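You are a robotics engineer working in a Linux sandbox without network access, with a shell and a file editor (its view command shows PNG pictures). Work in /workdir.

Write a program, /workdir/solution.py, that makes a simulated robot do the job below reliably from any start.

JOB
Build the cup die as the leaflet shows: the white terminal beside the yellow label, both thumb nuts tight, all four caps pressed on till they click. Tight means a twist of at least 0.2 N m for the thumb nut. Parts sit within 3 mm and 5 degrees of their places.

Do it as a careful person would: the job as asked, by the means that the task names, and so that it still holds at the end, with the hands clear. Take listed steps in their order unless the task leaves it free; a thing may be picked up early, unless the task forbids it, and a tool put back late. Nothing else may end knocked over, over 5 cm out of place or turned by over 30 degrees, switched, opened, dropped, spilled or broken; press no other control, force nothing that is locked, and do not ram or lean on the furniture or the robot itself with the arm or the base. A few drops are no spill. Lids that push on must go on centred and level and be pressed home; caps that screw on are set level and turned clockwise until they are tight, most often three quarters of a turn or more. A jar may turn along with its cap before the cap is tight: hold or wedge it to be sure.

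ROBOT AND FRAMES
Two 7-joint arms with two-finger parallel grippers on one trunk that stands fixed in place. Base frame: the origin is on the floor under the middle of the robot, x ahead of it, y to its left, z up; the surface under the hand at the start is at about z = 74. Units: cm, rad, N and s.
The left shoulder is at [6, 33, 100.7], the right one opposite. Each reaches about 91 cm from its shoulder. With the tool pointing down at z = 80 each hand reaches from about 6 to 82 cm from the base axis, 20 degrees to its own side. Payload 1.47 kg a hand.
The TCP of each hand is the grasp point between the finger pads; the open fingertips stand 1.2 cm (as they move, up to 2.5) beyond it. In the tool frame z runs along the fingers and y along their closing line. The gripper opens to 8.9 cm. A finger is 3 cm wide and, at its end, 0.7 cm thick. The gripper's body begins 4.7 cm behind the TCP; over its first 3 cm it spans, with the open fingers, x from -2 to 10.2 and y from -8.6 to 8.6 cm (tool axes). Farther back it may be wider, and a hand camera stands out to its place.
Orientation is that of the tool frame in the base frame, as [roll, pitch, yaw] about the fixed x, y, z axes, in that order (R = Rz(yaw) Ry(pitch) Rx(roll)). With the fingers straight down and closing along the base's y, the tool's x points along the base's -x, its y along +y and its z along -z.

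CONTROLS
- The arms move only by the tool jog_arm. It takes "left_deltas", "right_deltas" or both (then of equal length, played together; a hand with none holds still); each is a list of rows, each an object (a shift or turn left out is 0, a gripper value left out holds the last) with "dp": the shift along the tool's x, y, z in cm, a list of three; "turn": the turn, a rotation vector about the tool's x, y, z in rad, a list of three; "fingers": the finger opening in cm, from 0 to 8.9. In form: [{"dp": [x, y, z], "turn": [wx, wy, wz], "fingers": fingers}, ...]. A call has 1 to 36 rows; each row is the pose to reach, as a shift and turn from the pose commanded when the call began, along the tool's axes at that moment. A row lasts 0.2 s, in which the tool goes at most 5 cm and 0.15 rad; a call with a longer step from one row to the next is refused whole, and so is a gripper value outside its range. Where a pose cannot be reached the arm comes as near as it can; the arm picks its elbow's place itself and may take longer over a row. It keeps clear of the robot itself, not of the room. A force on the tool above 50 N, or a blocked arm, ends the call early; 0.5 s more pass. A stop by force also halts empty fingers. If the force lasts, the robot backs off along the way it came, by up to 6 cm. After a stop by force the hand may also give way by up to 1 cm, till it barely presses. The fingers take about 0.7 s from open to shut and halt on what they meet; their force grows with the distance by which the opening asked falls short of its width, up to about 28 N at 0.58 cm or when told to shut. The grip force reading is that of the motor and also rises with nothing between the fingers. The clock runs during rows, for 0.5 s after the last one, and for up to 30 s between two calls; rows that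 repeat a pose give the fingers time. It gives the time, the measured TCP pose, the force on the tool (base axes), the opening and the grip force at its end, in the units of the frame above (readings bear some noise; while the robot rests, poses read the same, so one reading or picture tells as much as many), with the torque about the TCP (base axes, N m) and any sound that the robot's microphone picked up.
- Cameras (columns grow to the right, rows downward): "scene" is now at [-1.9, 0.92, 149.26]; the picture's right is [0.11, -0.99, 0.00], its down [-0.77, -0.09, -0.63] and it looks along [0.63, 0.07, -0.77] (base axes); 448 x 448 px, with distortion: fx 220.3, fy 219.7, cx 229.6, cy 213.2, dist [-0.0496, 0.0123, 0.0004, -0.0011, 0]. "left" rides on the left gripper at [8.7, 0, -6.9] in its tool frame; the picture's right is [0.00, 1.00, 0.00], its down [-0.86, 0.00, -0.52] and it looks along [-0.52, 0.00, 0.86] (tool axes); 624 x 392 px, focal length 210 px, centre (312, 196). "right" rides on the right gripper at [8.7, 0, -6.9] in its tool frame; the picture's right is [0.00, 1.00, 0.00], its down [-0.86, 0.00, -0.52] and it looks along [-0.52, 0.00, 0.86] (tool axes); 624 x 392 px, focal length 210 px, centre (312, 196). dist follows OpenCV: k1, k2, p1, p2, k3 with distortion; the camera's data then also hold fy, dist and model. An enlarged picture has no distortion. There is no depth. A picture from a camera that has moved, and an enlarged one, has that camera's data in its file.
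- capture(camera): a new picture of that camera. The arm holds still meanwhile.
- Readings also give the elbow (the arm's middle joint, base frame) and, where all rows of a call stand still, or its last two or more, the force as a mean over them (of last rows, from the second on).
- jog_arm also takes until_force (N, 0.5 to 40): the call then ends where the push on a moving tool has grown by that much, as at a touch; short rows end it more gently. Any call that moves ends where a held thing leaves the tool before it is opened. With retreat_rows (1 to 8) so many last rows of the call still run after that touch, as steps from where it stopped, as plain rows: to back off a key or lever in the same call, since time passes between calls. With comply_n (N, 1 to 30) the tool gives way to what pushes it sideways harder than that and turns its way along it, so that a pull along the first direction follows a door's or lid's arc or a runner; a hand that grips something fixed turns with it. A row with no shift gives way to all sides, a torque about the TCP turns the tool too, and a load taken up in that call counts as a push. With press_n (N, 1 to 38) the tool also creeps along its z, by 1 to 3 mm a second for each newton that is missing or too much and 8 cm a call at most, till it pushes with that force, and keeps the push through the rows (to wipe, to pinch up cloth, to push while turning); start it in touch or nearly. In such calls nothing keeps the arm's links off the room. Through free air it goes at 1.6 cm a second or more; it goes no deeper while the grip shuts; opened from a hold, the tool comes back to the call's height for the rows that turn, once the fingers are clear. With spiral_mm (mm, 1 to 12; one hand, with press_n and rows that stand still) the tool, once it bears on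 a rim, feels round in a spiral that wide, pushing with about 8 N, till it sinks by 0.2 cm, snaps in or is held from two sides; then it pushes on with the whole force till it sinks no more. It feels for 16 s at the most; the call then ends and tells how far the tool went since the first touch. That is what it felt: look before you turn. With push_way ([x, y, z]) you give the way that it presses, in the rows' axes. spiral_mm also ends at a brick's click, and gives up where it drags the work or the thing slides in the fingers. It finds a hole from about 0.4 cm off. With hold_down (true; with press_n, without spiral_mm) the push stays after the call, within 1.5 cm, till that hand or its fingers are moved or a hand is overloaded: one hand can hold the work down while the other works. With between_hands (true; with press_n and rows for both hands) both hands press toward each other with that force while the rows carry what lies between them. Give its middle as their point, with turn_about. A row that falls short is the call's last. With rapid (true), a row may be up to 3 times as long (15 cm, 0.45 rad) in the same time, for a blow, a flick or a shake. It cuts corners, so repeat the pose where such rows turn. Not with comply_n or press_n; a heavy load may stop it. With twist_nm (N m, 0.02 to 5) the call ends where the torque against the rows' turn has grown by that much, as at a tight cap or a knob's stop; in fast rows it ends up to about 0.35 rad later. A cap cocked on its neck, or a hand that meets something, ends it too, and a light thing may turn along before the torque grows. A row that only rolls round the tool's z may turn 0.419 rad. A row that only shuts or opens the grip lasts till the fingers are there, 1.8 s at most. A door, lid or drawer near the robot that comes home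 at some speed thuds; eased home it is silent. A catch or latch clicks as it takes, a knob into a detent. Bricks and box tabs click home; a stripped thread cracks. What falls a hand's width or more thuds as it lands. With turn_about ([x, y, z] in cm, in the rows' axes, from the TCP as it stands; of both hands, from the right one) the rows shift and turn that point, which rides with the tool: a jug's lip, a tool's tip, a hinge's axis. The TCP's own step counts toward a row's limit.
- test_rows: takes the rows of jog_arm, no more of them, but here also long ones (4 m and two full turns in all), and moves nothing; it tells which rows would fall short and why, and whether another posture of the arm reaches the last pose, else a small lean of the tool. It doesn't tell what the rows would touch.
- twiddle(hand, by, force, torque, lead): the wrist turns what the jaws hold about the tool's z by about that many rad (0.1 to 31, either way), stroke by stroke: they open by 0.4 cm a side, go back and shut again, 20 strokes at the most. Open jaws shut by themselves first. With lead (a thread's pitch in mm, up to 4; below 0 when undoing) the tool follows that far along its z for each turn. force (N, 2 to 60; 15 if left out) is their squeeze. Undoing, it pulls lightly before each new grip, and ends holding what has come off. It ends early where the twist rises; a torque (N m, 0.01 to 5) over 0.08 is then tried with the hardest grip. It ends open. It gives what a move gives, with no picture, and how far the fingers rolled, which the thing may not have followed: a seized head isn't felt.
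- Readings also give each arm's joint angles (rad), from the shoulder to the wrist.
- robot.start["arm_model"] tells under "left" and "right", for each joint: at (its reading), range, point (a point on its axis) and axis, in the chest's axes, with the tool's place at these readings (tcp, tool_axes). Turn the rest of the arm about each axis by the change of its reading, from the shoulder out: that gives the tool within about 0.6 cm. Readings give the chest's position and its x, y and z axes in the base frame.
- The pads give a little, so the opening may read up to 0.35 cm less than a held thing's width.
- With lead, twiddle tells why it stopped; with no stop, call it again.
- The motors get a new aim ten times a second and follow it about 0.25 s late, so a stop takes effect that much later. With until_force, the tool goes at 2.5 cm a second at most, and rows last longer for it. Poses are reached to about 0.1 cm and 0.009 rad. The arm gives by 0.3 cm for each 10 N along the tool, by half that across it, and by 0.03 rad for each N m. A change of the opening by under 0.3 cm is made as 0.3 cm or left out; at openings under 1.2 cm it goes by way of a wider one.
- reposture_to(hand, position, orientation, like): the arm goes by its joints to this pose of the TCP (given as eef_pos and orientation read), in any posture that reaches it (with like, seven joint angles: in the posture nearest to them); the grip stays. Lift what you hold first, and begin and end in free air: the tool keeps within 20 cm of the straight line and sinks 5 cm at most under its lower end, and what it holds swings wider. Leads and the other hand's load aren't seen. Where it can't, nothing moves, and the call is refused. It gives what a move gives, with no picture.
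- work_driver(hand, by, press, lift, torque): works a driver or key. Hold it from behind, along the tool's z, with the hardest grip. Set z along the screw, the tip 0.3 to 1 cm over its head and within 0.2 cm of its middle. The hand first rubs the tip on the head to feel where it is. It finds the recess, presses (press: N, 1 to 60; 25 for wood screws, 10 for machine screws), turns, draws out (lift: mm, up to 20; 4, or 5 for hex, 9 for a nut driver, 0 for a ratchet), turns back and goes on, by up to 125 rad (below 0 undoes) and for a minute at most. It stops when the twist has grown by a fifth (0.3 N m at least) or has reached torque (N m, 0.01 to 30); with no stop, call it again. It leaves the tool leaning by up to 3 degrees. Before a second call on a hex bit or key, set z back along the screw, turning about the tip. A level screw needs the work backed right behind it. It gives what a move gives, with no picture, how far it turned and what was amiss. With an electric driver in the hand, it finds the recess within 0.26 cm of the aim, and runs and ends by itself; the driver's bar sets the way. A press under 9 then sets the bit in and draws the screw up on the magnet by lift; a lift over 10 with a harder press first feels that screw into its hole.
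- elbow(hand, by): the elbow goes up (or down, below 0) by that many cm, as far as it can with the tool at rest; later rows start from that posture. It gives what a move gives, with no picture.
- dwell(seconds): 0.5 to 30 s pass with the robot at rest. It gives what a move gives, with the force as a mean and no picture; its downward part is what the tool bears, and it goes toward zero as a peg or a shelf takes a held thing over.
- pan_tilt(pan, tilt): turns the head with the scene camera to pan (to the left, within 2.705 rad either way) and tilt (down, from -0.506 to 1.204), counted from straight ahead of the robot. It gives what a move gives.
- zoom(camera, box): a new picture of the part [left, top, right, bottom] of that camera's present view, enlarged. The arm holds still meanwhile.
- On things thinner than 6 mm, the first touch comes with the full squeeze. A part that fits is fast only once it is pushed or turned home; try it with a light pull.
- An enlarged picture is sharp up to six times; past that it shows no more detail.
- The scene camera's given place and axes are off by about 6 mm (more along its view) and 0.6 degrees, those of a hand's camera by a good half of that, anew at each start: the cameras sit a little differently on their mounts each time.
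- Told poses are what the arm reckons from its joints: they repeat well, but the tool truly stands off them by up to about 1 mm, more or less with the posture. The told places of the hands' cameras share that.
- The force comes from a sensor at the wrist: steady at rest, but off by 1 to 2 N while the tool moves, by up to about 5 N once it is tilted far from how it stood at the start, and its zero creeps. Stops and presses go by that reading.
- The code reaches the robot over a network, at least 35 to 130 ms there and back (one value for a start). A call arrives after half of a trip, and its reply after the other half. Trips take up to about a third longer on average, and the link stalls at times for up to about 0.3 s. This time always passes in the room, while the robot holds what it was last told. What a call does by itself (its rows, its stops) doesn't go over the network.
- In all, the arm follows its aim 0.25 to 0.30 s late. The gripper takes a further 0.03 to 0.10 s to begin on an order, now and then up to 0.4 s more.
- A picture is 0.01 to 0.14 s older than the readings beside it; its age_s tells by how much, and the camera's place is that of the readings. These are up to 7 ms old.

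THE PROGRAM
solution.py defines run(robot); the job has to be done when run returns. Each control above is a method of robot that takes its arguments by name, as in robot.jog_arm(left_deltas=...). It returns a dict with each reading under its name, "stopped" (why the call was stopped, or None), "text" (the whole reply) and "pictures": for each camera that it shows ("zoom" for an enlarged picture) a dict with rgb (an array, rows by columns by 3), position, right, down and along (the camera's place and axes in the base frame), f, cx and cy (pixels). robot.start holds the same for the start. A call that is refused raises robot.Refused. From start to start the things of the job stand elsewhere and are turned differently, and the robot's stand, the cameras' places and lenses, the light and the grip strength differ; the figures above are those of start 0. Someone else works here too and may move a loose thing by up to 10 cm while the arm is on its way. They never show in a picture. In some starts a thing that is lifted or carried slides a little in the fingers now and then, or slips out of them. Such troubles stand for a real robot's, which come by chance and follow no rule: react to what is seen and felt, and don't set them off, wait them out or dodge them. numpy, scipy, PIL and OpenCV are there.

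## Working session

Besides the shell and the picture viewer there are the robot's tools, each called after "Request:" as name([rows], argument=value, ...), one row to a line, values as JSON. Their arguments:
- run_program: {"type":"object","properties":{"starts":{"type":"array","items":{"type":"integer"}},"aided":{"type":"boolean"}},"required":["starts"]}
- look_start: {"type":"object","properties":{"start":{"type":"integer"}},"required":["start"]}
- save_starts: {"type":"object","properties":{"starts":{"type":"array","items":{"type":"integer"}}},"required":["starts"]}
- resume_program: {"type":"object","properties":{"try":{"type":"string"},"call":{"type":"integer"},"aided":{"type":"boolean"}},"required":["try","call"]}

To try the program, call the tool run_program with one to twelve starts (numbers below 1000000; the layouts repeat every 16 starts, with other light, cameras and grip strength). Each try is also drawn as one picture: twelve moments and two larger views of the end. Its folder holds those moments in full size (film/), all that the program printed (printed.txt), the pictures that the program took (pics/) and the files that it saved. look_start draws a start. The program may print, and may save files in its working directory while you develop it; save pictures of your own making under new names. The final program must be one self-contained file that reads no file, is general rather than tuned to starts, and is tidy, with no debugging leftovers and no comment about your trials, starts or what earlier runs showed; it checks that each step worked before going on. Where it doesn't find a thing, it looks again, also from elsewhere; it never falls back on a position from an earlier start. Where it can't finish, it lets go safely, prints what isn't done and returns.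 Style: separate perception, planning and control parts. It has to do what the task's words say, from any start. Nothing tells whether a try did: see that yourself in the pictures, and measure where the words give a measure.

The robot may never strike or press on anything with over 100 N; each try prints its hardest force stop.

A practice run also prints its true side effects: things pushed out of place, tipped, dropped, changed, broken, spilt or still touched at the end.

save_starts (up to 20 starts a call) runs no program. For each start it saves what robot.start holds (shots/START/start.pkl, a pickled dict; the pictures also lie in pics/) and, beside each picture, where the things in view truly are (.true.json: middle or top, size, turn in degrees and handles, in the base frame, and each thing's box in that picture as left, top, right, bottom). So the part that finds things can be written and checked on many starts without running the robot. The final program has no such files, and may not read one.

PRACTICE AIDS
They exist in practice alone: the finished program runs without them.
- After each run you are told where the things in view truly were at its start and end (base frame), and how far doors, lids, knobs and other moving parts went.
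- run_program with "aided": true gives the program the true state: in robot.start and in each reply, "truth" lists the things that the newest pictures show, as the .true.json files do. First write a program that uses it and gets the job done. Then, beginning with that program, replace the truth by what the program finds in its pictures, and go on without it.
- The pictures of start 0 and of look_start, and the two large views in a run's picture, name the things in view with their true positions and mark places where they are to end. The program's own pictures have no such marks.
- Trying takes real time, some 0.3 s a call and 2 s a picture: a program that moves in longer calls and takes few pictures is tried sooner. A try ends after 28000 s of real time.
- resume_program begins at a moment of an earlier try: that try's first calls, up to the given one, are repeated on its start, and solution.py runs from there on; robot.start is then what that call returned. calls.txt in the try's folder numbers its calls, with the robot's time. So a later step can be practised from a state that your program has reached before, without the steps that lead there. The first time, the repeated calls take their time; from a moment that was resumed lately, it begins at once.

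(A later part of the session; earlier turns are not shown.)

```bash
cd /workdir && cat src/f_kin.py src/g_plan.py
```

```text
# ======================================================================================
# Planning
# ======================================================================================


class Arm:
    """Kinematics of one arm, solved with the elbow straight up."""

    FREE = [0, 1, 3, 4, 5, 6]

    def __init__(self, model, chest):
        self.rest = np.array(model["at"])
        self.limits = np.array(model["range"])
        self.points = apply(chest, model["point"])
        self.axes = unit(rotate(chest, model["axis"]))
        self.tool = chest @ pose_from_axes(model["tcp"], model["tool_axes"])
        self.shoulder = self.points[1]
        self.sense = np.sign(self.axes[0][2])

    def forward(self, joints):
        """Tool pose, joint places and joint axes for each row of joint angles."""
        frame = np.broadcast_to(np.eye(4), (len(joints), 4, 4))
        points, axes = [], []
        for point, axis, angle in zip(self.points, self.axes, (joints - self.rest).T):
            points.append(place(frame, point))
            axes.append(frame[:, :3, :3] @ axis)
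            frame = frame @ (pose(point) @ spin(axis, angle) @ pose(-point))
        return frame @ self.tool, np.stack(points, 1), np.stack(axes, 1)

    def solve(self, tools):
        """Joint angles, whether they reach each tool pose within the limits, and the joints' places."""
        tools = tools.reshape(-1, 4, 4)
        wrist = origin(tools) - 22 * tools[:, :3, 2] - self.shoulder
        azimuth = np.arctan2(wrist[:, 1], wrist[:, 0])
        joints = np.tile([0, 0.3, 0, 1.7, 0, 1.1, 0.0], (len(tools), 1))
        joints[:, 0] = self.sense * azimuth
        joints[:, 6] = self.sense * wrap(azimuth + np.pi - lean_and_heading(tools)[1])
        for _ in range(16):
            now, points, axes = self.forward(joints)
            error = np.c_[(origin(tools) - origin(now)) / 30, turn_of(tools @ inverse(now))]
            effect = np.concatenate([np.cross(axes, origin(now)[:, None] - points) / 30, axes], -1)[:, self.FREE]
            step = np.linalg.solve(effect @ np.swapaxes(effect, 1, 2) + 1e-3 * np.eye(6), effect @ error[..., None])
            joints[:, self.FREE] += step[..., 0] / np.maximum(1, np.abs(step).max(1) / 0.4)
            joints[:, 3] = np.maximum(joints[:, 3], 0.55)
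        joints[:, 6] = wrap(joints[:, 6])
        return joints, norm(error) < 2e-3, points

    def strain(self, tools):
        """How awkward each tool pose is for the arm; infinite where it is out of reach."""
        joints, reached, _ = self.solve(tools)
        stretch, fold, wrist, roll = joints[:, 3], joints[:, 3], np.abs(joints[:, 5]), np.abs(joints[:, 6])
        reached &= (fold < 2.75) & (roll < 2.75) & (np.abs(joints[:, 4]) < 2.4) & (joints[:, 5] > -1.4)
        excess = [2 * (0.85 - stretch), 2 * (fold - 2.5), 2 * (0.35 - wrist), 1.5 * (roll - 2.2)]
        return np.where(reached, np.maximum(excess, 0).sum(0) + 0.05 * roll, np.inf)


def probes(width, held=None, hold=None, pitch=0.7):
    """Points on the hand, and on a thing held at the pose `hold`, in the tool's frame."""
    points = gripper(round(width, 1), True).shape.skin(pitch)
    return points if held is None else np.r_[points, apply(hold, held.kind.shape.skin(pitch))]


def headroom(relief, tools, points, margin):
    """For each tool pose, the least height of the points over whatever lies within `margin` of them."""
    chunks = [apply(chunk, points) for chunk in np.array_split(tools, len(tools) // 200 + 1)]
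    return np.concatenate([(chunk[..., 2] - relief.under(chunk, margin)).min(1) for chunk in chunks])


def hand_costs(arm, relief, tools, width, opening, rise):
    """What it costs to have the hand at each pose around a thing that wide, and `rise` above it."""
    shape, tools = tools.shape[:-2], tools.reshape(-1, 4, 4)
    shut = probes(width)
    points = np.r_[probes(opening), shut[shut[:, 2] > 0]]
    points = points[(points[:, 2] > -9) | (np.arange(len(points)) % 5 == 0)]
    costs, left = np.full(len(tools), np.inf), np.flatnonzero(tools[:, 2, 2] < -0.05)
    left = left[norm(origin(tools[left]) - 20 * tools[left, :3, 2] - arm.shoulder) < 80]
    left = left[headroom(relief, tools[left], points[points[:, 2] > 0], 0.25) > 0.06]
    left = left[headroom(relief, tools[left], points, 0.25) > 0.06]
    if len(left):
        crowding = sum(0.5 * (headroom(relief, tools[left], points, margin) < 0.06) for margin in (0.5, 1.0, 1.75))
        crowding += 3 * np.maximum(1 - headroom(relief, tools[left], points[points[:, 2] < -3], 0.75), 0)
        lean = angle_between(tools[left, :3, 2], -Z)
        costs[left] = crowding + 2 * lean + np.maximum(arm.strain(tools[left]), arm.strain(raised(tools[left], rise)))
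    return costs.reshape(shape)


@lru_cache(maxsize=None)
def grasps(kind):
    """Tool poses in a thing's frame at which the fingers can hold it, and what each costs."""
    depth, tip = min(0.9, kind.width / 2 - 0.35), fingertip(kind.width)
    levels = np.array(kind.levels)
    if kind.round:
        level, tilt = grid(range(len(levels)), np.array([-30, -15, -8, 0, 8, 15, 30]) * DEG).T
        tools = tool_pose(np.outer(levels[level.astype(int)] + depth, Z), 0.0, tilt) @ pose((depth - tip) * Z)
        return tools, 0.2 * level
    length = kind.shape.high[0]
    level, offset, end, tilt, roll = grid(range(len(levels)), np.linspace(-0.6, 0.6, 7) * length,
                                          around(1 if kind.reversible else 2), np.arange(-30, 46, 15) * DEG,
                                          np.arange(-10, 11, 5) * DEG).T
    tools = pose(np.outer(offset, X), np.outer(roll, X)) @ tool_pose((0, 0, 0), end, tilt)
    corners = apply(tools, grid((-1.5, 1.5), (-kind.width / 2, kind.width / 2), [tip])).reshape(-1, 2, 2, 3)
    lowest = np.take_along_axis(corners, corners[..., 2].argmin(1)[:, None, :, None], 1)[:, 0]
    tools = raised(tools, levels[level.astype(int)] - lowest[..., 2].max(1))
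    tools = pose(np.outer(offset - (lowest[..., 0].mean(1) + corners[..., 0].mean((1, 2))) / 2, X)) @ tools
    costs = 0.2 * level + 0.45 * np.abs(offset) + 12 * np.abs(roll) + 1.5 * np.abs(tilt)
    if kind is HEATER:
        costs[offset > 2] = np.inf      # the terminal is in the way
    return tools, costs


@lru_cache(maxsize=None)
def turning_grasps(kind):
    """Grasps from any side of a round thing, each costed with the best way to set it down from there."""
    length, tip = kind.shape.high[2], fingertip(kind.width)
    along, depth, tilt = grid(np.linspace(-0.5, length + 0.5, 10), (0.2, 0.45, 0.7, 1.1), around(36)).T
    tools = tool_pose(np.outer(along, Z), 0.0, tilt) @ pose(np.outer(depth - tip, Z))
    heights = np.arange(0.05, length, 0.1)
    across, _, down = np.moveaxis(apply(inverse(tools), np.outer(heights, Z)), -1, 0)
    inside = np.minimum(1.6 - np.abs(across), tip - down)       # how far the thing's axis lies within the pads
    excess = 2 * kind.shape.radii(heights) - kind.width
    bearing = 0.1 * np.sum((inside > 0.25) & (np.abs(excess) < 0.1), 1)
    usable = (bearing > 0.45) & ~np.any((inside > -0.6) & (excess > 0.1), 1) & (down.min(1) > -3.5)
    costs = 1 / bearing[usable] + 0.1 * np.abs(along[usable] - length / 2)
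    return tools[usable], costs + releases(kind, inverse(tools[usable]))[1].min(0)


def releases(kind, holds):
    """Attitudes in which a held round thing can be let go on level ground, for all tilts of the hand, and their
    costs. Let go near enough to upright, it rights itself; on its side it needs one more grasp."""
    shape, tilts = kind.shape, np.arange(-85, 86, 5) * DEG
    tools = tool_pose((0, 0, 0), 0.0, tilts)
    frames = tools[:, None] @ holds
    lowest = np.array([apply(each, shape.points[::3])[..., 2].min(-1) for each in frames])
    room = apply(tools, probes(kind.width + 0.8))[..., 2].min(1)[:, None] - lowest
    angle = np.arccos(np.clip(np.abs(frames[..., 2, 2]) if kind.two_faced else frames[..., 2, 2], -1, 1))
    tipping, askew = np.arctan2(shape.drums[0][2], shape.centre[2]), np.abs(angle - np.pi / 2)
    costs = np.select([angle < 0.55 * tipping, askew < 0.5], [2 * angle / tipping, 10 + 2 * askew], 20 - angle)
    drop = np.maximum(0.25 - room, 0)
    costs += np.abs(tilts)[:, None] + 2 * np.maximum(0.8 - room, 0) + np.where(drop < 0.7, 4 * drop, np.inf)
    frames[..., :3, 3] -= place(frames, shape.centre) * (1, 1, 0) + (lowest - drop)[..., None] * Z
    return frames, costs


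def centred(hold, kind):
    """A thing's pose in the tool's frame once the fingers have squared it up and taken it to the middle."""
    if kind.round:
        turn = swing(hold[:3, 2], unit(hold[:3, 2] * (1, 0, 1)))
    else:
        turn = swing(hold[:3, 1], np.sign(hold[1, 1]) * Y)
    hold = moved(hold, fingertip(kind.width) * Z, np.r_[0, 0, 0, turn])
    return pose(-hold[1, 3] * Y) @ hold


@dataclass
class Pick:
    cost: float
    hand: object
    tool: np.ndarray
    opening: float
    direct: bool        # whether the thing can go straight to its place from this grasp


DETOUR = 4     # what it costs to set a thing down and take it again


def plan_pick(hands, world, thing, seat, rise):
    """The best way to take a thing: so that it can go to its seat, or else to a better place for a new grasp."""
    kind, relief, plans = thing.kind, world.relief(thing), []
    tumbled = kind.round and thing.pose[2, 2] < 0.7
    tools, costs = turning_grasps(kind) if tumbled else grasps(kind)
    picks = thing.pose @ symmetries(kind)[:, None] @ tools
    likely = (np.abs(picks[..., 2, 1]) < (0.3 if kind.round else 0.65)) & (picks[..., 2, 2] < -0.6) & np.isfinite(costs)
    central = (np.abs(origin(tools)[:, 0]) < 3.5) & (costs < 3) & (tools[:, 2, 2] < -kind.upright) & (not tumbled)
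    repeats = sum(np.abs(picks - miss).sum((-2, -1)) < 2 for miss in world.misses)
    for hand in hands:
        put_costs = np.full(len(tools), np.inf)
        put_costs[central] = hand_costs(hand.arm, relief, seat @ symmetries(kind)[:, None] @ tools[central],
                                        kind.width, kind.width + 0.8, rise).min(0)
        for spare, risk in ((1.4, 0), (0.7, 1.5)):
            total = np.full(likely.shape, np.inf)
            total[likely] = hand_costs(hand.arm, relief, picks[likely], kind.width, kind.width + spare, 5)
            total += risk + 2 * repeats + costs + np.minimum(put_costs, DETOUR)
            total += 0.3 if hand.parked else 0.03 * norm(turn_of(picks @ inverse(hand.tool)))
            best = np.unravel_index(total.argmin(), total.shape)
            plans.append(Pick(total[best], hand, picks[best], kind.width + spare, put_costs[best[1]] < DETOUR))
    best = min(plans, key=lambda plan: plan.cost)
    return best if np.isfinite(best.cost) else None


def plan_drag(world, thing):
    """The point on top of a thing by which to draw it, and the shift that brings it most into the open."""
    relief, skin = world.relief(thing), apply(thing.pose, thing.kind.shape.skin(0.5))
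    near = skin[norm((skin - thing.centre)[:, :2]) < 0.5 + 0.5 * thing.kind.width]
    shifts = rotate(spin(Z, around(16)), 4 * X)
    swept = skin + np.linspace(0.2, 1, 5)[:, None, None, None] * shifts[:, None]
    bumps = np.mean(relief.under(swept, 0) > swept[..., 2] + 0.2, (0, 2))
    crowding = np.mean(relief.under(swept[-1], 2) > skin[:, 2].min() + 0.3, 1)
    remoteness = norm(thing.centre + shifts - world.base.centre * (1, 0, 1))
    return np.r_[thing.centre[:2], near[:, 2].max()], shifts[np.argmin(10 * bumps + crowding + 0.02 * remoteness)]


def plan_put(hand, world, goals, rise, extra=0.0):
    """Of the poses that the held thing may be brought to, the one that suits the hand best, and its cost."""
    kind, tools = hand.held.kind, goals @ inverse(hand.hold)
    relief = world.relief(hand.held)
    costs = np.minimum(*(hand_costs(hand.arm, relief, raised(tools, drop), kind.width, kind.width + 0.8, rise)
                         + 3 * drop for drop in (0.0, 0.4)))
    costs += extra + 0.05 * norm(turn_of(tools @ inverse(hand.tool)))
    return (goals[costs.argmin()], costs.min()) if np.isfinite(costs).any() else (None, np.inf)


def plan_rest(hands, hand, world, seat):
    """A free place near the robot to set the held thing down, the right way up if that can be done."""
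    kind, relief = hand.held.kind, world.relief(hand.held)
    spots = grid(np.arange(34, 70, 2.0), np.arange(-40, 41, 2.0), [0.0])
    spots[:, 2] = relief.under(spots)
    spots = spots[(spots[:, 2] < world.table + 1.5) & (norm((spots - hand.arm.shoulder)[:, :2]) < 64)]
    inserter = min((each.arm.shoulder for each in hands), key=lambda shoulder: norm(shoulder - origin(seat)))
    reach = (spots - inserter) * (1, 1, 0)
    costs = 0.03 * norm(spots - hand.held.centre) + 0.2 * np.maximum(np.abs(norm(reach) - 50) - 10, 0)
    costs += sum(relief.under(spots, kind.width / 2 + margin) > spots[:, 2] + 0.3 for margin in (2, 3, 5))
    costs += 0.2 * (relief.under(np.linspace(hand.held.centre, spots, 30), 2.0).max(0) - spots[:, 2])
    stances, stance_costs = releases(kind, hand.hold[None]) if kind.round else (pose()[None, None], np.zeros((1, 1)))
    options = []
    for index in np.argsort(stance_costs[:, 0]):
        least = stance_costs[index, 0]
        if not np.isfinite(least) or any(cost < least + 2 for _, cost in options):
            break
        goals = pose(spots)[:, None] @ spin(Z, around(24)) @ stances[index, 0]
        sole = apply(goals, kind.shape.skin(1.5)[::3])
        ground = spots[:, 2, None, None]
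        level = np.all((relief.under(sole, 1.0) < ground + 0.3) & (relief.under(sole, 0) > ground - 0.3), -1)
        lengthwise = np.abs(np.sum(goals[..., :3, 2] * unit(reach)[:, None], -1)) * (least > 10)
        extra = (least + costs[:, None] + 2 * lengthwise)[level]
        some = np.argsort(extra, kind="stable")[:1000]
        options.append(plan_put(hand, world, goals[level][some], 3, extra[some]))
    return min(options, key=lambda option: option[1], default=[None])[0]


def plan_hover(hand, step, goal):
    """Where the tool waits over a part's way in; a plate waits to one side, as it would hide the die."""
    sides = np.outer((0, 0) if step.kind.round else (8.5, -8.5), goal[:3, 1])
    tools = pose(sides + (step.depth + 2.2) * Z) @ goal @ inverse(hand.hold)
    return tools[np.argmin(hand.arm.strain(tools) + 0.1 * norm(origin(tools) - origin(hand.tool)))]


def plan_reach(hands, relief, point, width):
    """A hand, and a pose at which it points straight down with its fingertips, that far apart, at a point."""
    tools = tool_pose(point + fingertip(width) * Z, around(24))
    costs = [hand_costs(hand.arm, relief, raised(tools, 0.3), width, width + 1.4 * (width > 0), 3) + 2 * hand.parked
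             + 0.1 * norm(turn_of(tools @ inverse(hand.tool))) for hand in hands]
    which, best = np.unravel_index(np.argmin(costs), np.shape(costs))
    return (hands[which], tools[best]) if np.isfinite(costs[which][best]) else (None, None)


def plan_view(hand, world, point, distance, heading=np.pi, tilt=20 * DEG):
    """A tool pose from which the camera sees a point past the fingers, near the wished heading and tilt."""
    turns, tilts = grid(wrap(around(24)), np.arange(-15, 51, 5) * DEG).T
    tools = tool_pose((0, 0, 0), heading + turns, tilts)
    tools[:, :3, 3] = point - place(tools @ CAMERA_MOUNT, distance * unit(Z - 0.16 * Y))
    costs = np.abs(turns) + 2 * np.abs(tilts - tilt) + hand.arm.strain(tools)
    costs[headroom(world.relief(), tools, probes(hand.width, pitch=1.5), 2.0) < 2] = np.inf
    return tools[costs.argmin()] if np.isfinite(costs.min()) else None


def glide(start, goal, shares, turn=None):
    """Poses between two tool poses; the heading changes by `turn`, else the short way."""
    (lean, heading), (last_lean, last_heading) = lean_and_heading(start), lean_and_heading(goal)
    turn = wrap(last_heading - heading) if turn is None else turn
    places = origin(start) + np.outer(shares, origin(goal) - origin(start))
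    return pose(places, lean + np.outer(shares, last_lean - lean)) @ tool_pose((0, 0, 0), heading + shares * turn)


def paced(path, stride, turn=0.13):
    """Rows along a finely drawn path that start and end gently, at most `stride` and `turn` apart."""
    steps = inverse(path[:-1]) @ path[1:]
    clock = np.r_[0, np.cumsum(np.maximum(norm(origin(steps)) / stride, norm(turn_of(steps)) / turn) + 1e-9)]
    if clock[-1] < 1e-3:
        return path[-1:]
    speeds = np.ones(int(clock[-1]) + 2)
    speeds[[0, -1]] = 0.5
    marks = np.interp(np.cumsum(speeds) / speeds.sum() * clock[-1], clock, np.arange(len(path)))
    before = np.minimum(marks.astype(int), len(steps) - 1)
    shares = (marks - before)[:, None]
    return path[before] @ pose(shares * origin(steps[before]), shares * turn_of(steps[before]))


def straight(start, goal, stride):
    return paced(glide(start, goal, np.linspace(0, 1, 12)), stride)


def jiggle(frame, size, kind):
    """Poses that rub a part to and fro through `frame`, in ever new directions, under a light push."""
    clock = np.arange(1, 21)
    fade = np.minimum(1, (clock[-1] - clock) / 2)
    way = np.c_[np.cos(clock / 6), np.sin(clock / 6), 0 * clock]
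    shifts = (size * fade * np.sin(clock))[:, None] * way - 0.15 * Z
    twists = 0.5 * size / kind.shape.high[0] * fade * np.sin(clock / 1.45) * (not kind.round)
    return frame @ pose(shifts, np.outer(twists, Z))


def strides(paths, points):
    """How far the fastest of the tool's points goes over the table from each pose of the paths to the next."""
    return norm(np.diff(apply(paths, points)[..., :2], axis=1)).max(-1)


def lifted(paths, relief, points, clearance):
    """The paths at the least heights at which the tool's points clear everything, rising and sinking on a slope."""
    room = headroom(relief, paths.reshape(-1, 4, 4), points, 1.25).reshape(paths.shape[:2])
    heights = origin(paths)[..., 2] + clearance - room
    heights[:, [0, -1]] = np.maximum(heights[:, [0, -1]], origin(paths)[:, [0, -1], 2])
    gone = np.cumsum(np.pad(strides(paths, points[::len(points) // 20]), ((0, 0), (1, 0))), 1)
    sloped = heights[:, None] - 1.2 * np.maximum(np.abs(gone[:, None] - gone[..., None]) - 1.5, 0)
    return raised(paths, sloped.max(-1) - origin(paths)[..., 2])


def hazard(paths, world, relief, load):
    """The length of each path, which counts for more where a load would fall far or on to other things."""
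    points, ground = apply(paths, load), world.table + TRAY.shape.high[2]
    fall = np.maximum(points[..., 2].min(-1) - ground, 0)
    clutter = np.minimum(3 * np.mean(relief.under(points, 2.0) > ground + 0.3, -1), 1)
    lengths = np.hypot(strides(paths, load), np.diff(origin(paths)[..., 2]))
    return np.sum(lengths * (1 + 0.3 * fall + clutter * (2 + fall))[:, 1:], 1) + 2 * fall[:, 0] + 2 * fall[:, -1]


def plan_route(hand, world, goal, clearance, stride):
    """Rows that go straight up, along a curve as low as `clearance` allows, and straight down. A load goes
    round other things rather than over them."""
    relief, start, shares = world.relief(hand.held), hand.tool, np.linspace(0, 1, 46)
    wanted = hand.arm.sense * (hand.joints[6] - hand.arm.solve(goal)[0][0, 6])
    turn = wanted + wrap(lean_and_heading(goal)[1] - lean_and_heading(start)[1] - wanted)
    paths = np.array([glide(start, goal, np.clip((shares - max(late, 0)) / (1 - abs(late)), 0, 1), turn)
                      for late in (0, -0.6, 0.6)])
    paths[..., :3, 3] = origin(glide(start, goal, shares))
    inward = unit((hand.arm.shoulder - (origin(start) + origin(goal)) / 2) * (1, 1, 0))
    bends = np.multiply.outer([(0, 0), (8, 8), (19, 19)], inward)
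    if hand.held:
        pulls = np.concatenate([[0 * X]] + [rotate(spin(Z, around(8)), size * X) for size in (10, 24)])
        bends = np.r_[bends, pulls[grid(range(len(pulls)), range(len(pulls)))]]
    bows = 3 * (shares * (1 - shares))[:, None] * (np.c_[1 - shares, shares] @ bends)
    paths = (pose(bows)[:, None] @ paths).reshape(-1, len(shares), 4, 4)
    if hand.held:
        load = apply(hand.hold, hand.held.kind.shape.paint)
        stretch = norm(place(paths, -22 * Z) - hand.arm.shoulder)
        overreach = np.maximum(stretch.max(1) - np.maximum(stretch[:, [0, -1]].max(1), 70), 0)
        paths = paths[np.argsort(hazard(lifted(paths, relief, load, clearance), world, relief, load) + 50 * overreach)[:24]]
    paths = lifted(paths, relief, probes(hand.width, hand.held, hand.hold), clearance)
    costs = hazard(paths, world, relief, load) if hand.held else np.arange(len(paths))
    misses = np.sum(~hand.arm.solve(paths[:, ::3])[1].reshape(len(paths), -1), 1)
    path = paths[np.argmin(costs + 1000 * misses)]
    return np.concatenate([straight(start, path[0], 0.6 * stride), paced(path, stride), straight(path[-1], goal, 0.6 * stride)])
```

```bash
cd /workdir && cat src/h_hand.py; cat hooks.py; cat mk.py off.py ed.py lg.sh
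```

```text
# ======================================================================================
# Control
# ======================================================================================


class Mishap(Exception):
    """Something went wrong that a new attempt may mend."""


class Hand:
    """One arm with its gripper and camera."""

    GIVE = 0.05     # cm by which the arm yields to an upward push of 1 N
    SLANT = 0.35    # and the share of that by which it yields outward

    def __init__(self, robot, side):
        start = robot.start
        self.robot, self.side, self.reply = robot, side, start
        self.arm = Arm(start["arm_model"][side], pose_from_axes(start["chest position"], start["chest axes"]))
        self.lens = Lens()
        self.first_view = View(start["pictures"][side], self.lens, self.width)
        self.bias = np.zeros(3)         # from the told TCP to that which goes with the camera's told place
        self.tool = self.reckoned()     # the pose that was last commanded
        self.held = self.hold = None    # the thing in the fingers, and its pose in the tool's frame
        self.seen = None                # that pose as a picture tells it, distance and all
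        self.clicked = False            # whether a click was heard since this was last reset
        self.parked = False

    def call(self, control, **arguments):
        try:
            return getattr(self.robot, control)(**arguments)
        except self.robot.Refused as refusal:
            raise Mishap(f"the robot refused a call ({refusal})") from refusal

    def read(self, name):
        return self.reply[f"{self.side}_{name}"]

    @property
    def width(self):
        return float(np.clip(self.read("gripper_width"), 0, 8.9))

    @property
    def joints(self):
        return self.read("joint angles")

    @property
    def wrench(self):
        return np.r_[self.read("force"), self.read("moment")]

    @property
    def loaded(self):
        """Whether the fingers still stand as far apart as the held thing is wide."""
        return self.held is not None and abs(self.width - self.held.kind.width + 0.1) < 0.35

    def reckoned(self):
        return pose(self.read("eef_pos") + self.bias, Rotation.from_euler("xyz", self.read("orientation")).as_rotvec())

    def resync(self):
        """Takes the pose at which the tool has stopped as the commanded one."""
        now = self.reckoned()
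        self.tool = now if norm(turn_of(now @ inverse(self.tool))) > 0.015 else pose(origin(now), turn_of(self.tool))

    def follow(self, path, fingers=None, **options):
        """Moves through the poses, one a row, and sets the fingers in the last rows; gives whether it got to the end."""
        chunks = np.array_split(path, (len(path) + 35) // 36)
        for chunk in chunks:
            steps = inverse(self.tool) @ chunk
            rows = [{"dp": shift.tolist(), "turn": turn.tolist()} for shift, turn in zip(origin(steps), turn_of(steps))]
            if fingers is not None and chunk is chunks[-1]:
                rows[-7:] = [dict(row, fingers=float(fingers)) for row in rows[-7:]]
            self.reply = self.call("jog_arm", **{f"{self.side}_deltas": rows}, **options)
            self.clicked |= any(sound in str(self.reply.get("heard")) for sound in ("snap", "click"))
            self.tool = chunk[-1]
            if self.reply["stopped"]:
                self.resync()
                return False
        return True

    def move(self, path, fingers=None):
        """Moves through free air and comes to rest."""
        goal, self.parked = path[-1], False
        for _ in range(2):
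            if not self.follow(np.r_[path, [goal]], fingers):
                break
            miss = inverse(goal) @ self.reckoned()
            if norm(origin(miss)) < 0.3 and norm(turn_of(miss)) < 0.03:
                return
            self.resync()
            path = straight(self.tool, goal, 1.5)
        raise Mishap(f"the {self.side} hand didn't get to its goal ({self.reply['stopped'] or 'it fell short'})")

    def shift(self, goal, stride=1.5):
        self.move(straight(self.tool, goal, stride))

    def feel(self, goal, force, stride=0.3):
        """Moves slowly toward a pose till the push has grown by `force`; gives how far short it stopped."""
        self.follow(straight(self.tool, goal, stride), until_force=force)
        self.resync()
        return float(norm(origin(goal) - origin(self.tool)))

    def grip(self, opening):
        self.follow(self.tool[None], opening)

    def push(self, force, travel):
        """Pushes straight down, keeping side forces off, till the push or the way is that great or something
        clicks; then takes the push off."""
        idle, start = self.wrench[:3], origin(self.reckoned())[2]
        slant = self.SLANT * unit((self.arm.shoulder - origin(self.tool)) * (1, 1, 0))
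        for _ in range(16):
            load, left = self.wrench[:3] - idle, origin(self.reckoned())[2] - start + travel
            if self.clicked or load[2] > force or left < 0.05:
                break
            down = np.clip(min((force + 1 - load[2]) * self.GIVE, left), 0.15, 0.45)
            shift = down * (slant * (load[2] > 2) - Z) + 0.03 * load * (1, 1, 0)
            if not self.follow(straight(self.tool, pose(shift) @ self.tool, 0.2)):
                break
        self.follow(straight(self.tool, pose(origin(self.reckoned()), turn_of(self.tool)), 0.5))

    def spiral(self, force, millimetres):
        """Feels round for a hole under the held thing, then pushes it in."""
        self.follow(np.repeat(self.tool[None], 10, 0), press_n=force, spiral_mm=millimetres,
                    push_way=(-self.tool[2, :3]).tolist())
        self.resync()

    def reposture(self, goal):
        """Goes by the joints to a pose in free air, with the elbow straight up."""
        angles = Rotation.from_matrix(goal[:3, :3]).as_euler("xyz")
        self.reply = self.call("reposture_to", hand=self.side, position=origin(goal).tolist(),
                               orientation=angles.tolist(), like=self.arm.solve(goal)[0][0].tolist())
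        self.tool = goal
        self.resync()

    def twiddle(self, angle, **options):
        """Turns what is between the fingers; gives whether it withstood the torque asked for."""
        self.reply = self.call("twiddle", hand=self.side, by=angle, **options)
        self.resync()
        return "torque asked" in str(self.reply["stopped"])

    def picture(self, point, span):
        """An enlarged picture, `span` cm wide around a point."""
        plain = self.first_view
        seen = place(inverse(self.tool @ CAMERA_MOUNT @ self.lens.error), point)
        scale = plain.focal / max(seen[2], 1)
        half = plain.size / 2 * np.clip(span * scale / plain.size[0], 1 / 6, 1)
        middle = np.clip(plain.middle + scale * seen[:2], half, plain.size - half)
        reply = self.call("zoom", camera=self.side, box=np.r_[middle - half, middle + half].tolist())
        view = View(reply["pictures"]["zoom"], self.lens, self.width)
        self.tool, self.bias = view.tool, origin(view.tool) - self.read("eef_pos")
        if self.held:
            self.held.pose = self.tool @ self.hold
        return view

    def picture_held(self):
        shape = self.held.kind.shape
        return self.picture(place(self.tool @ self.hold, shape.centre), 5 + 5 * shape.radius)

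    def reset_lens(self, table):
        """Forgets the camera's calibration, and takes its colour cast from the grey table in front of the robot."""
        view, self.lens.error = self.first_view, pose()
        pixels = view.project(grid(np.arange(26, 46), np.arange(-40, 41), [table]))[0]
        grey = np.median(view.rgb[view.lookup(pixels[view.holds(pixels)])], 0)
        self.lens.grey = grey / grey[1]


# dev only: logging, overlays, checkpoints. exec'd after src/*.py
import pickle, sys, time, os, glob, re, traceback, builtins
LOG=open('log.txt','a',buffering=1)
np.set_printoptions(precision=2,suppress=True,linewidth=200)
T0=time.time()
def log(*a): builtins.print(re.sub(r'\[ +','[',re.sub(r'(?<=\S) +',' ',' '.join(str(x) for x in a))),file=LOG)
def print(*a): log('PRINT',*a)
KINDS={k.name:k for k in list(globals().values()) if isinstance(k,Kind)}
DEV=dict(n=0,view=None,job=None,truth={})
def draw(v,things,screens=(),scale=1.0,col=(255,0,255)):
    im=cv2.resize((255*(v.rgb[...,::-1]/255)**.75).astype('u1'),None,fx=scale,fy=scale,interpolation=cv2.INTER_CUBIC)
    for t in things:
        px,sc=v.project(t.centre)
        if not v.holds(px,-t.kind.shape.radius*sc): continue
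        P,Tn,ok=t.kind.shape.outline(place(inverse(t.pose),origin(v.frame))[None]); P=apply(t.pose,P[0][ok[0]]); P=P[v.clear(P,[s for s in screens if s is not t])]
        uv=v.project(P)[0]
        for u in uv[v.holds(uv,0)]: cv2.circle(im,tuple(int(x) for x in ((u+.5)*scale-.5)*16),14,col,-1,cv2.LINE_AA,4)
    return im
def flush():
    if DEV['view'] is None: return
    n,v,extra=DEV['view']; DEV['view']=None; W=DEV['job'].world
    os.makedirs('o',exist_ok=True); im=draw(v,W.things,W.screens())
    cv2.putText(im,str(n),(5,20),0,.7,(0,255,0),2); cv2.imwrite('o/%03d.jpg'%n,im)
class Proxy:
    def __init__(s,r): s.r=r; s.start=r.start; s.Refused=r.Refused; s.note(r.start)
    def note(s,rep):
        tr=rep.get('truth')
        if tr: DEV['truth']=tr['things'] if isinstance(tr,dict) else tr
    def __getattr__(s,name):
        def call(**k):
            flush(); DEV['n']+=1
            rep=getattr(s.r,name)(**k); s.note(rep)
            h=k.get('hand') or k.get('camera') or ('left' if 'left_deltas' in k else 'right')
            rows=k.get(h+'_deltas'); opt={a:b for a,b in k.items() if a not in('hand','camera','box','position','orientation','like','push_way') and not a.endswith('_deltas')}
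            if 'heard' in rep['text'] and 'heard' not in rep: log('NO HEARD KEY',list(rep))
            if name=='zoom' or DEV.get('quiet'): return rep
            line='%d %s%s'%(DEV['n'],h[0].upper(),'' if name=='jog_arm' else ' '+name[:7])+(' %dr'%len(rows) if rows else '')+(' f%.1f'%rows[-1]['fingers'] if rows and 'fingers' in rows[-1] else '')+''.join(' %s=%s'%(a[:6],round(b,2)) for a,b in opt.items())
            if h+'_eef_pos' in rep:
                line+=' p%s F%s w%.2f'%(np.array(rep[h+'_eef_pos']),np.round(rep[h+'_force'],1),rep[h+'_gripper_width'])
                if abs(rep[h+'_joint angles'][2])>.8: line+=' j3=%.1f'%rep[h+'_joint angles'][2]
                if rep['stopped']: line+=' STOP '+re.sub(r'stopped in row| \(\w+ hand\)|; the commanded pose.*','',str(rep['stopped'])).replace('the force on the tool changed by as much as was asked','touch')
                rest=[l for l in rep['text'].split('\n') if l.strip() and not re.match(r'(time|left.|right.|chest|head pan|truth|stopped|moved|done|stops so)',l)]
                rest+=[l for l in rep['text'].split('\n') if re.match(r'(left|right) (?!joints allow)',l)]
                if rest: line+=' | '+' / '.join(rest)[:400]
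                line=re.sub(r'\[ +','[',re.sub(' +',' ',line))
            log(line); return rep
        return call
_picture=Hand.picture
def picture(self,point,span):
    before=self.tool; v=_picture(self,point,span); DEV['view']=(DEV['n'],v,None); d=inverse(before)@v.tool
    if norm(origin(d))>.12 or norm(turn_of(d))>.008: log('   tool off',origin(d),(turn_of(d)*1000).round(0))
    if os.environ.get('KEEP') or KEEP: keep('o/%03d.pkl'%DEV['n'],dict(job=DEV['job'],view=v,hand=self))
    return v
Hand.picture=picture
def terr(kind,frame):
    c=place(frame,kind.shape.centre); tr=[x for x in DEV['truth'] if x['name']==kind.name and norm(c-x['centre'])<2]
    return ' err%s'%(c-tr[0]['centre']) if tr else ''
def wrapm(cls,name,after):
    f=getattr(cls,name)
    def g(self,*a,**k):
        t=time.time(); r=f(self,*a,**k); after(self,r,time.time()-t,*a,**k); return r
    setattr(cls,name,g)
def wrapf(name,after):
    f=globals()[name]
    def g(*a,**k):
        t=time.time(); r=f(*a,**k); after(r,time.time()-t,*a,**k); return r
    globals()[name]=g
def caller(d=3): return sys._getframe(d).f_code.co_name
def lh(T):
    l,h=lean_and_heading(T); return 'p%s head %.0f tilt %.0f'%(origin(T),h/DEG,np.arcsin(T[2,0])/DEG)
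def a_locate(r,dt,thing,views,spread,screens=(),axes=np.eye(3)):
    c=caller()
    if c in('refine','calibrate','sight_held','rummage','<listcomp>'): DEV['share']=r[1]; return
    log('   locate[%s] %s share %.2f d%s turn%s%s'%(c,thing.kind.name,r[1],(place(r[0],thing.kind.shape.centre)-thing.centre)@axes,(turn_of(r[0]@inverse(thing.pose))@axes/DEG).round(1),terr(thing.kind,r[0])))
wrapf('locate',a_locate)
wrapm(World,'refine',lambda s,r,dt,t,v: caller()!='best_match' and (caller()!='review' or r<.6) and log('   refine %s merit %.2f at %s lean %.1f%s'%(t.kind.name,r,t.centre,angle_between(t.pose[:3,2],Z)/DEG,terr(t.kind,t.pose))))
wrapm(World,'search',lambda s,r,dt,kind,*a,**k: log('   search %s %s %.1fs'%(kind.name,r and '%s lean %.0f%s'%(r.centre,angle_between(r.pose[:3,2],Z)/DEG,terr(kind,r.pose)),dt)))
wrapf('calibrate',lambda r,dt,lens,base,*a: log('   calibrate %.2f'%r,origin(base.pose),origin(lens.error)))
wrapf('plan_pick',lambda r,dt,hands,w,t,*a: log('   plan_pick %s %.1fs'%(r and '%s cost %.1f direct %s %s hold %s'%(r.hand.side,r.cost,r.direct,lh(r.tool),origin(inverse(r.tool)@t.pose)),dt)))
wrapf('plan_put',lambda r,dt,h,*a: log('   plan_put %s c%.1f %.1fs'%(r[0] is not None and lh(r[0]@inverse(h.hold)),r[1],dt)))
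wrapm(Job,'sight_held',lambda s,r,dt,h,v,g: log('   held %.2f d%s turn%s%s'%(DEV['share'],place(r,h.held.kind.shape.centre)-place(g,h.held.kind.shape.centre),(turn_of(r@inverse(g))/DEG).round(1),terr(h.held.kind,h.tool@h.hold))))
class P(pickle.Pickler):
    def persistent_id(s,o):
        if isinstance(o,Kind): return ('kind',o.name) if o.name in KINDS else ('gripper',2*float(o.shape.boxes[4][0][1]))
        if isinstance(o,Proxy): return ('robot',0)
        if isinstance(o,type) and o.__name__ in MINE: return ('class',o.__name__)
    def reducer_override(s,o):
        if isinstance(o,View):
            return (object.__new__,(View,),{k:((v[:2,:2] if any(o is h.first_view for h in DEV['job'].hands) else v).astype('f2') if k in('rgb',) else v) for k,v in o.__dict__.items() if k not in('slopes','edge_gaps','shades','tones')})
        return NotImplemented
MINE={k for k,v in list(globals().items()) if isinstance(v,type) and v.__module__==Job.__module__}
def _setstate(s,d): s.__dict__.update(d); s.rgb=s.rgb.astype('f4'); s.tones=16*np.sqrt(s.rgb+10)
View.__setstate__=_setstate
def keep(path,obj):
    os.makedirs(os.path.dirname(path),exist_ok=True)
    rep=[(h,h.reply) for h in DEV['job'].hands]
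    for h,r in rep: h.reply={k:v for k,v in r.items() if k not in('pictures','truth','arm_model')}
    with open(path,'wb') as f: P(f).dump(obj)
def restore(path,robot=None):
    class U(pickle.Unpickler):
        def persistent_load(s,i): return KINDS[i[1]] if i[0]=='kind' else gripper(round(i[1],1)) if i[0]=='gripper' else robot if i[0]=='robot' else globals()[i[1]]
    return U(open(path,'rb')).load()
def checkpoint(name):
    flush(); log('=== %s (checkpoint %d, real %.0fs)'%(name,DEV['n'],time.time()-T0)); keep('ck/%03d.pkl'%DEV['n'],DEV['job'])
_do=Job.do
def do(self,step):
    if step.done: return
    if DEV.pop('pending',False): raise Mishap('resumed')
    checkpoint(step.name); return _do(self,step)
Job.do=do
_survey=Job.survey
Job.survey=lambda s: None if DEV.get('resumed') else _survey(s)
_persist=Job.persist
def persist(self,name,action,remedy=None):
    def loud(f):
        def g():
            try: f()
            except Mishap as m:
                DEV.setdefault('mishaps',[]).append('%s@%d: %s'%(name,DEV['n'],m)); self.mishap=True; checkpoint('MISHAP %s: %s'%(name,m)); self.mishap=False
                if len(DEV['mishaps'])>=MAXM: raise SystemExit
                raise
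        return f and g
    return _persist(self,name,loud(action),loud(remedy))
Job.persist=persist
MAXM=40
_move=Hand.move
def move(self,path,fingers=None):
    rnd=DEV.setdefault('rnd',np.random.default_rng(int(time.time()*1000)%2**31))
    step=[s for s in DEV['job'].steps if not s.done][:1]; key=step and step[0].name
    if self.held and len(path)>9 and DEV.setdefault('drops',{}).get(key,0)<1 and rnd.random()<CHAOS*(1 if self.held.kind.round else 1.4):
        DEV['drops'][key]=1; k=int(rnd.integers(2,len(path)-1)); log('CHAOS drop',key,'row',k,'of',len(path),'at',place(path[k]@self.hold,self.held.kind.shape.centre))
        part=np.r_[path,path[-1:],path[-1:]][:k+3]
        if len(part)>36: self.follow(part[:20]); part=part[20:]
        steps=inverse(self.tool)@part; rows=[{"dp":s.tolist(),"turn":t.tolist()} for s,t in zip(origin(steps),turn_of(steps))]
        for r in rows[-3:]: r['fingers']=self.width+.9
        self.reply=self.call("jog_arm",**{self.side+"_deltas":rows}); self.resync(); self.grip(0); self.resync(); self.parked=False
        raise Mishap('chaos')
    return _move(self,path,fingers)
Hand.move=move
wrapm(World,'review',lambda s,r,dt,v: log('   review missing',[k.name for k in s.missing()],'%.0fs'%dt))
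wrapf('plan_drag',lambda r,dt,*a: log('   plan_drag',*r))
wrapm(World,'sight_part',lambda s,r,dt,step,v: log('   part',r is not None and origin(inverse(s.seat(step))@r)))
def dev_run(robot,resume=None,body=None):
    robot=Proxy(robot)
    if resume:
        DEV['n']=int(os.path.basename(resume)[:-4]); job=restore(resume,robot)
        fresh=leaflet(); DEV['resumed']=True; job.__dict__.setdefault('sweeps',1)
        job.world.__dict__.setdefault('misses',[]); DEV['pending']=getattr(job,'mishap',any(h.held for h in job.hands))
        for a in job.steps: a.__dict__.setdefault('done',a.part is not None)
        for a,b in zip(job.steps,fresh): a.__dict__.update({k:v for k,v in b.__dict__.items() if k in('x','z','guide','entry','fit') or k not in a.__dict__})
    else: job=Job(robot)
    DEV['job']=job
    try: (body or Job.build)(job)
    except BaseException as e:
        log(traceback.format_exc()); builtins.print('EXC',repr(e)[:200])
    checkpoint('end'); builtins.print('done',sum(s.done for s in job.steps),'real %.0f'%(time.time()-T0),len(DEV.get('mishaps',[])),'mishaps')
"""mk.py [resume_checkpoint|-] [body.py] [keep] -> writes the dev solution.py (a frozen copy of src + hooks)"""
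import sys,glob,os
ck=sys.argv[1] if len(sys.argv)>1 and sys.argv[1]!='-' else None
body=sys.argv[2] if len(sys.argv)>2 and sys.argv[2]!='-' else None
src='\n\n'.join(open(f).read().strip('\n')+'\n' for f in sorted(glob.glob('/workdir/src/*.py')))
out='import os\nos.environ["OMP_NUM_THREADS"]="1"\n'+src+'\nKEEP=%r\nCHAOS=%s\n'%(len(sys.argv)>3,os.environ.get('CHAOS',0))+open('/workdir/hooks.py').read()+(open(body).read() if body else '\nbody=None\n')
out+='\ndef run(robot): dev_run(robot,%r,body)\n'%(ck and glob.glob('/workdir/runs/'+ck.split('/')[0]+'*')[0]+'/ck/%03d.pkl'%int(ck.split('/')[1]))
open('/workdir/solution.py','w').write(out)
# offline: from off import *  (src + hooks, log to stdout)
import glob,os,sys
os.environ["OMP_NUM_THREADS"]="1"
for f in sorted(glob.glob('/workdir/src/*.py')): exec(compile(open(f).read(),f,'exec'))
KEEP=False; CHAOS=0
exec(open('/workdir/hooks.py').read().replace("open('log.txt','a',buffering=1)","sys.stdout").replace("def print(*a): log('PRINT',*a)",""))
from mont import mont
def R(n): return glob.glob('/workdir/runs/%03d_*'%n if isinstance(n,int) else '/workdir/runs/'+n+'*')[0].rstrip('/') if not str(n).endswith('/') else '/workdir/runs/'+n
def sub(path, old, new, n=1):
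    path='/workdir/src/'+path if '/' not in path and path[1]=='_' else path
    s=open(path).read(); assert s.count(old)>=1,(path,old); assert n==0 or s.count(old)==1,('many',path,old); open(path,'w').write(s.replace(old,new))
def between(path, start, end, new):
    """replaces from `start` up to (not including) `end`"""
    path='/workdir/src/'+path if '/' not in path and path[1]=='_' else path
    s=open(path).read(); i=s.index(start); j=s.index(end,i+1) if end else len(s); open(path,'w').write(s[:i]+new+s[j:])
#!/bin/bash
# lg.sh RUN [from-line] : brief log (no plain moves)
f=$(ls -d /workdir/runs/$1*|head -1)/log.txt
grep -v '^ *File\|^    \|^Traceback\|tool off' $f | grep -vE '^[0-9]+ [LR] ([0-9]+r|repostu)( f[1-9][0-9.]*)? p\[[^|]*w[0-9.]+$' | cut -c1-${3:-300} | tail -n +${2:-1}
```

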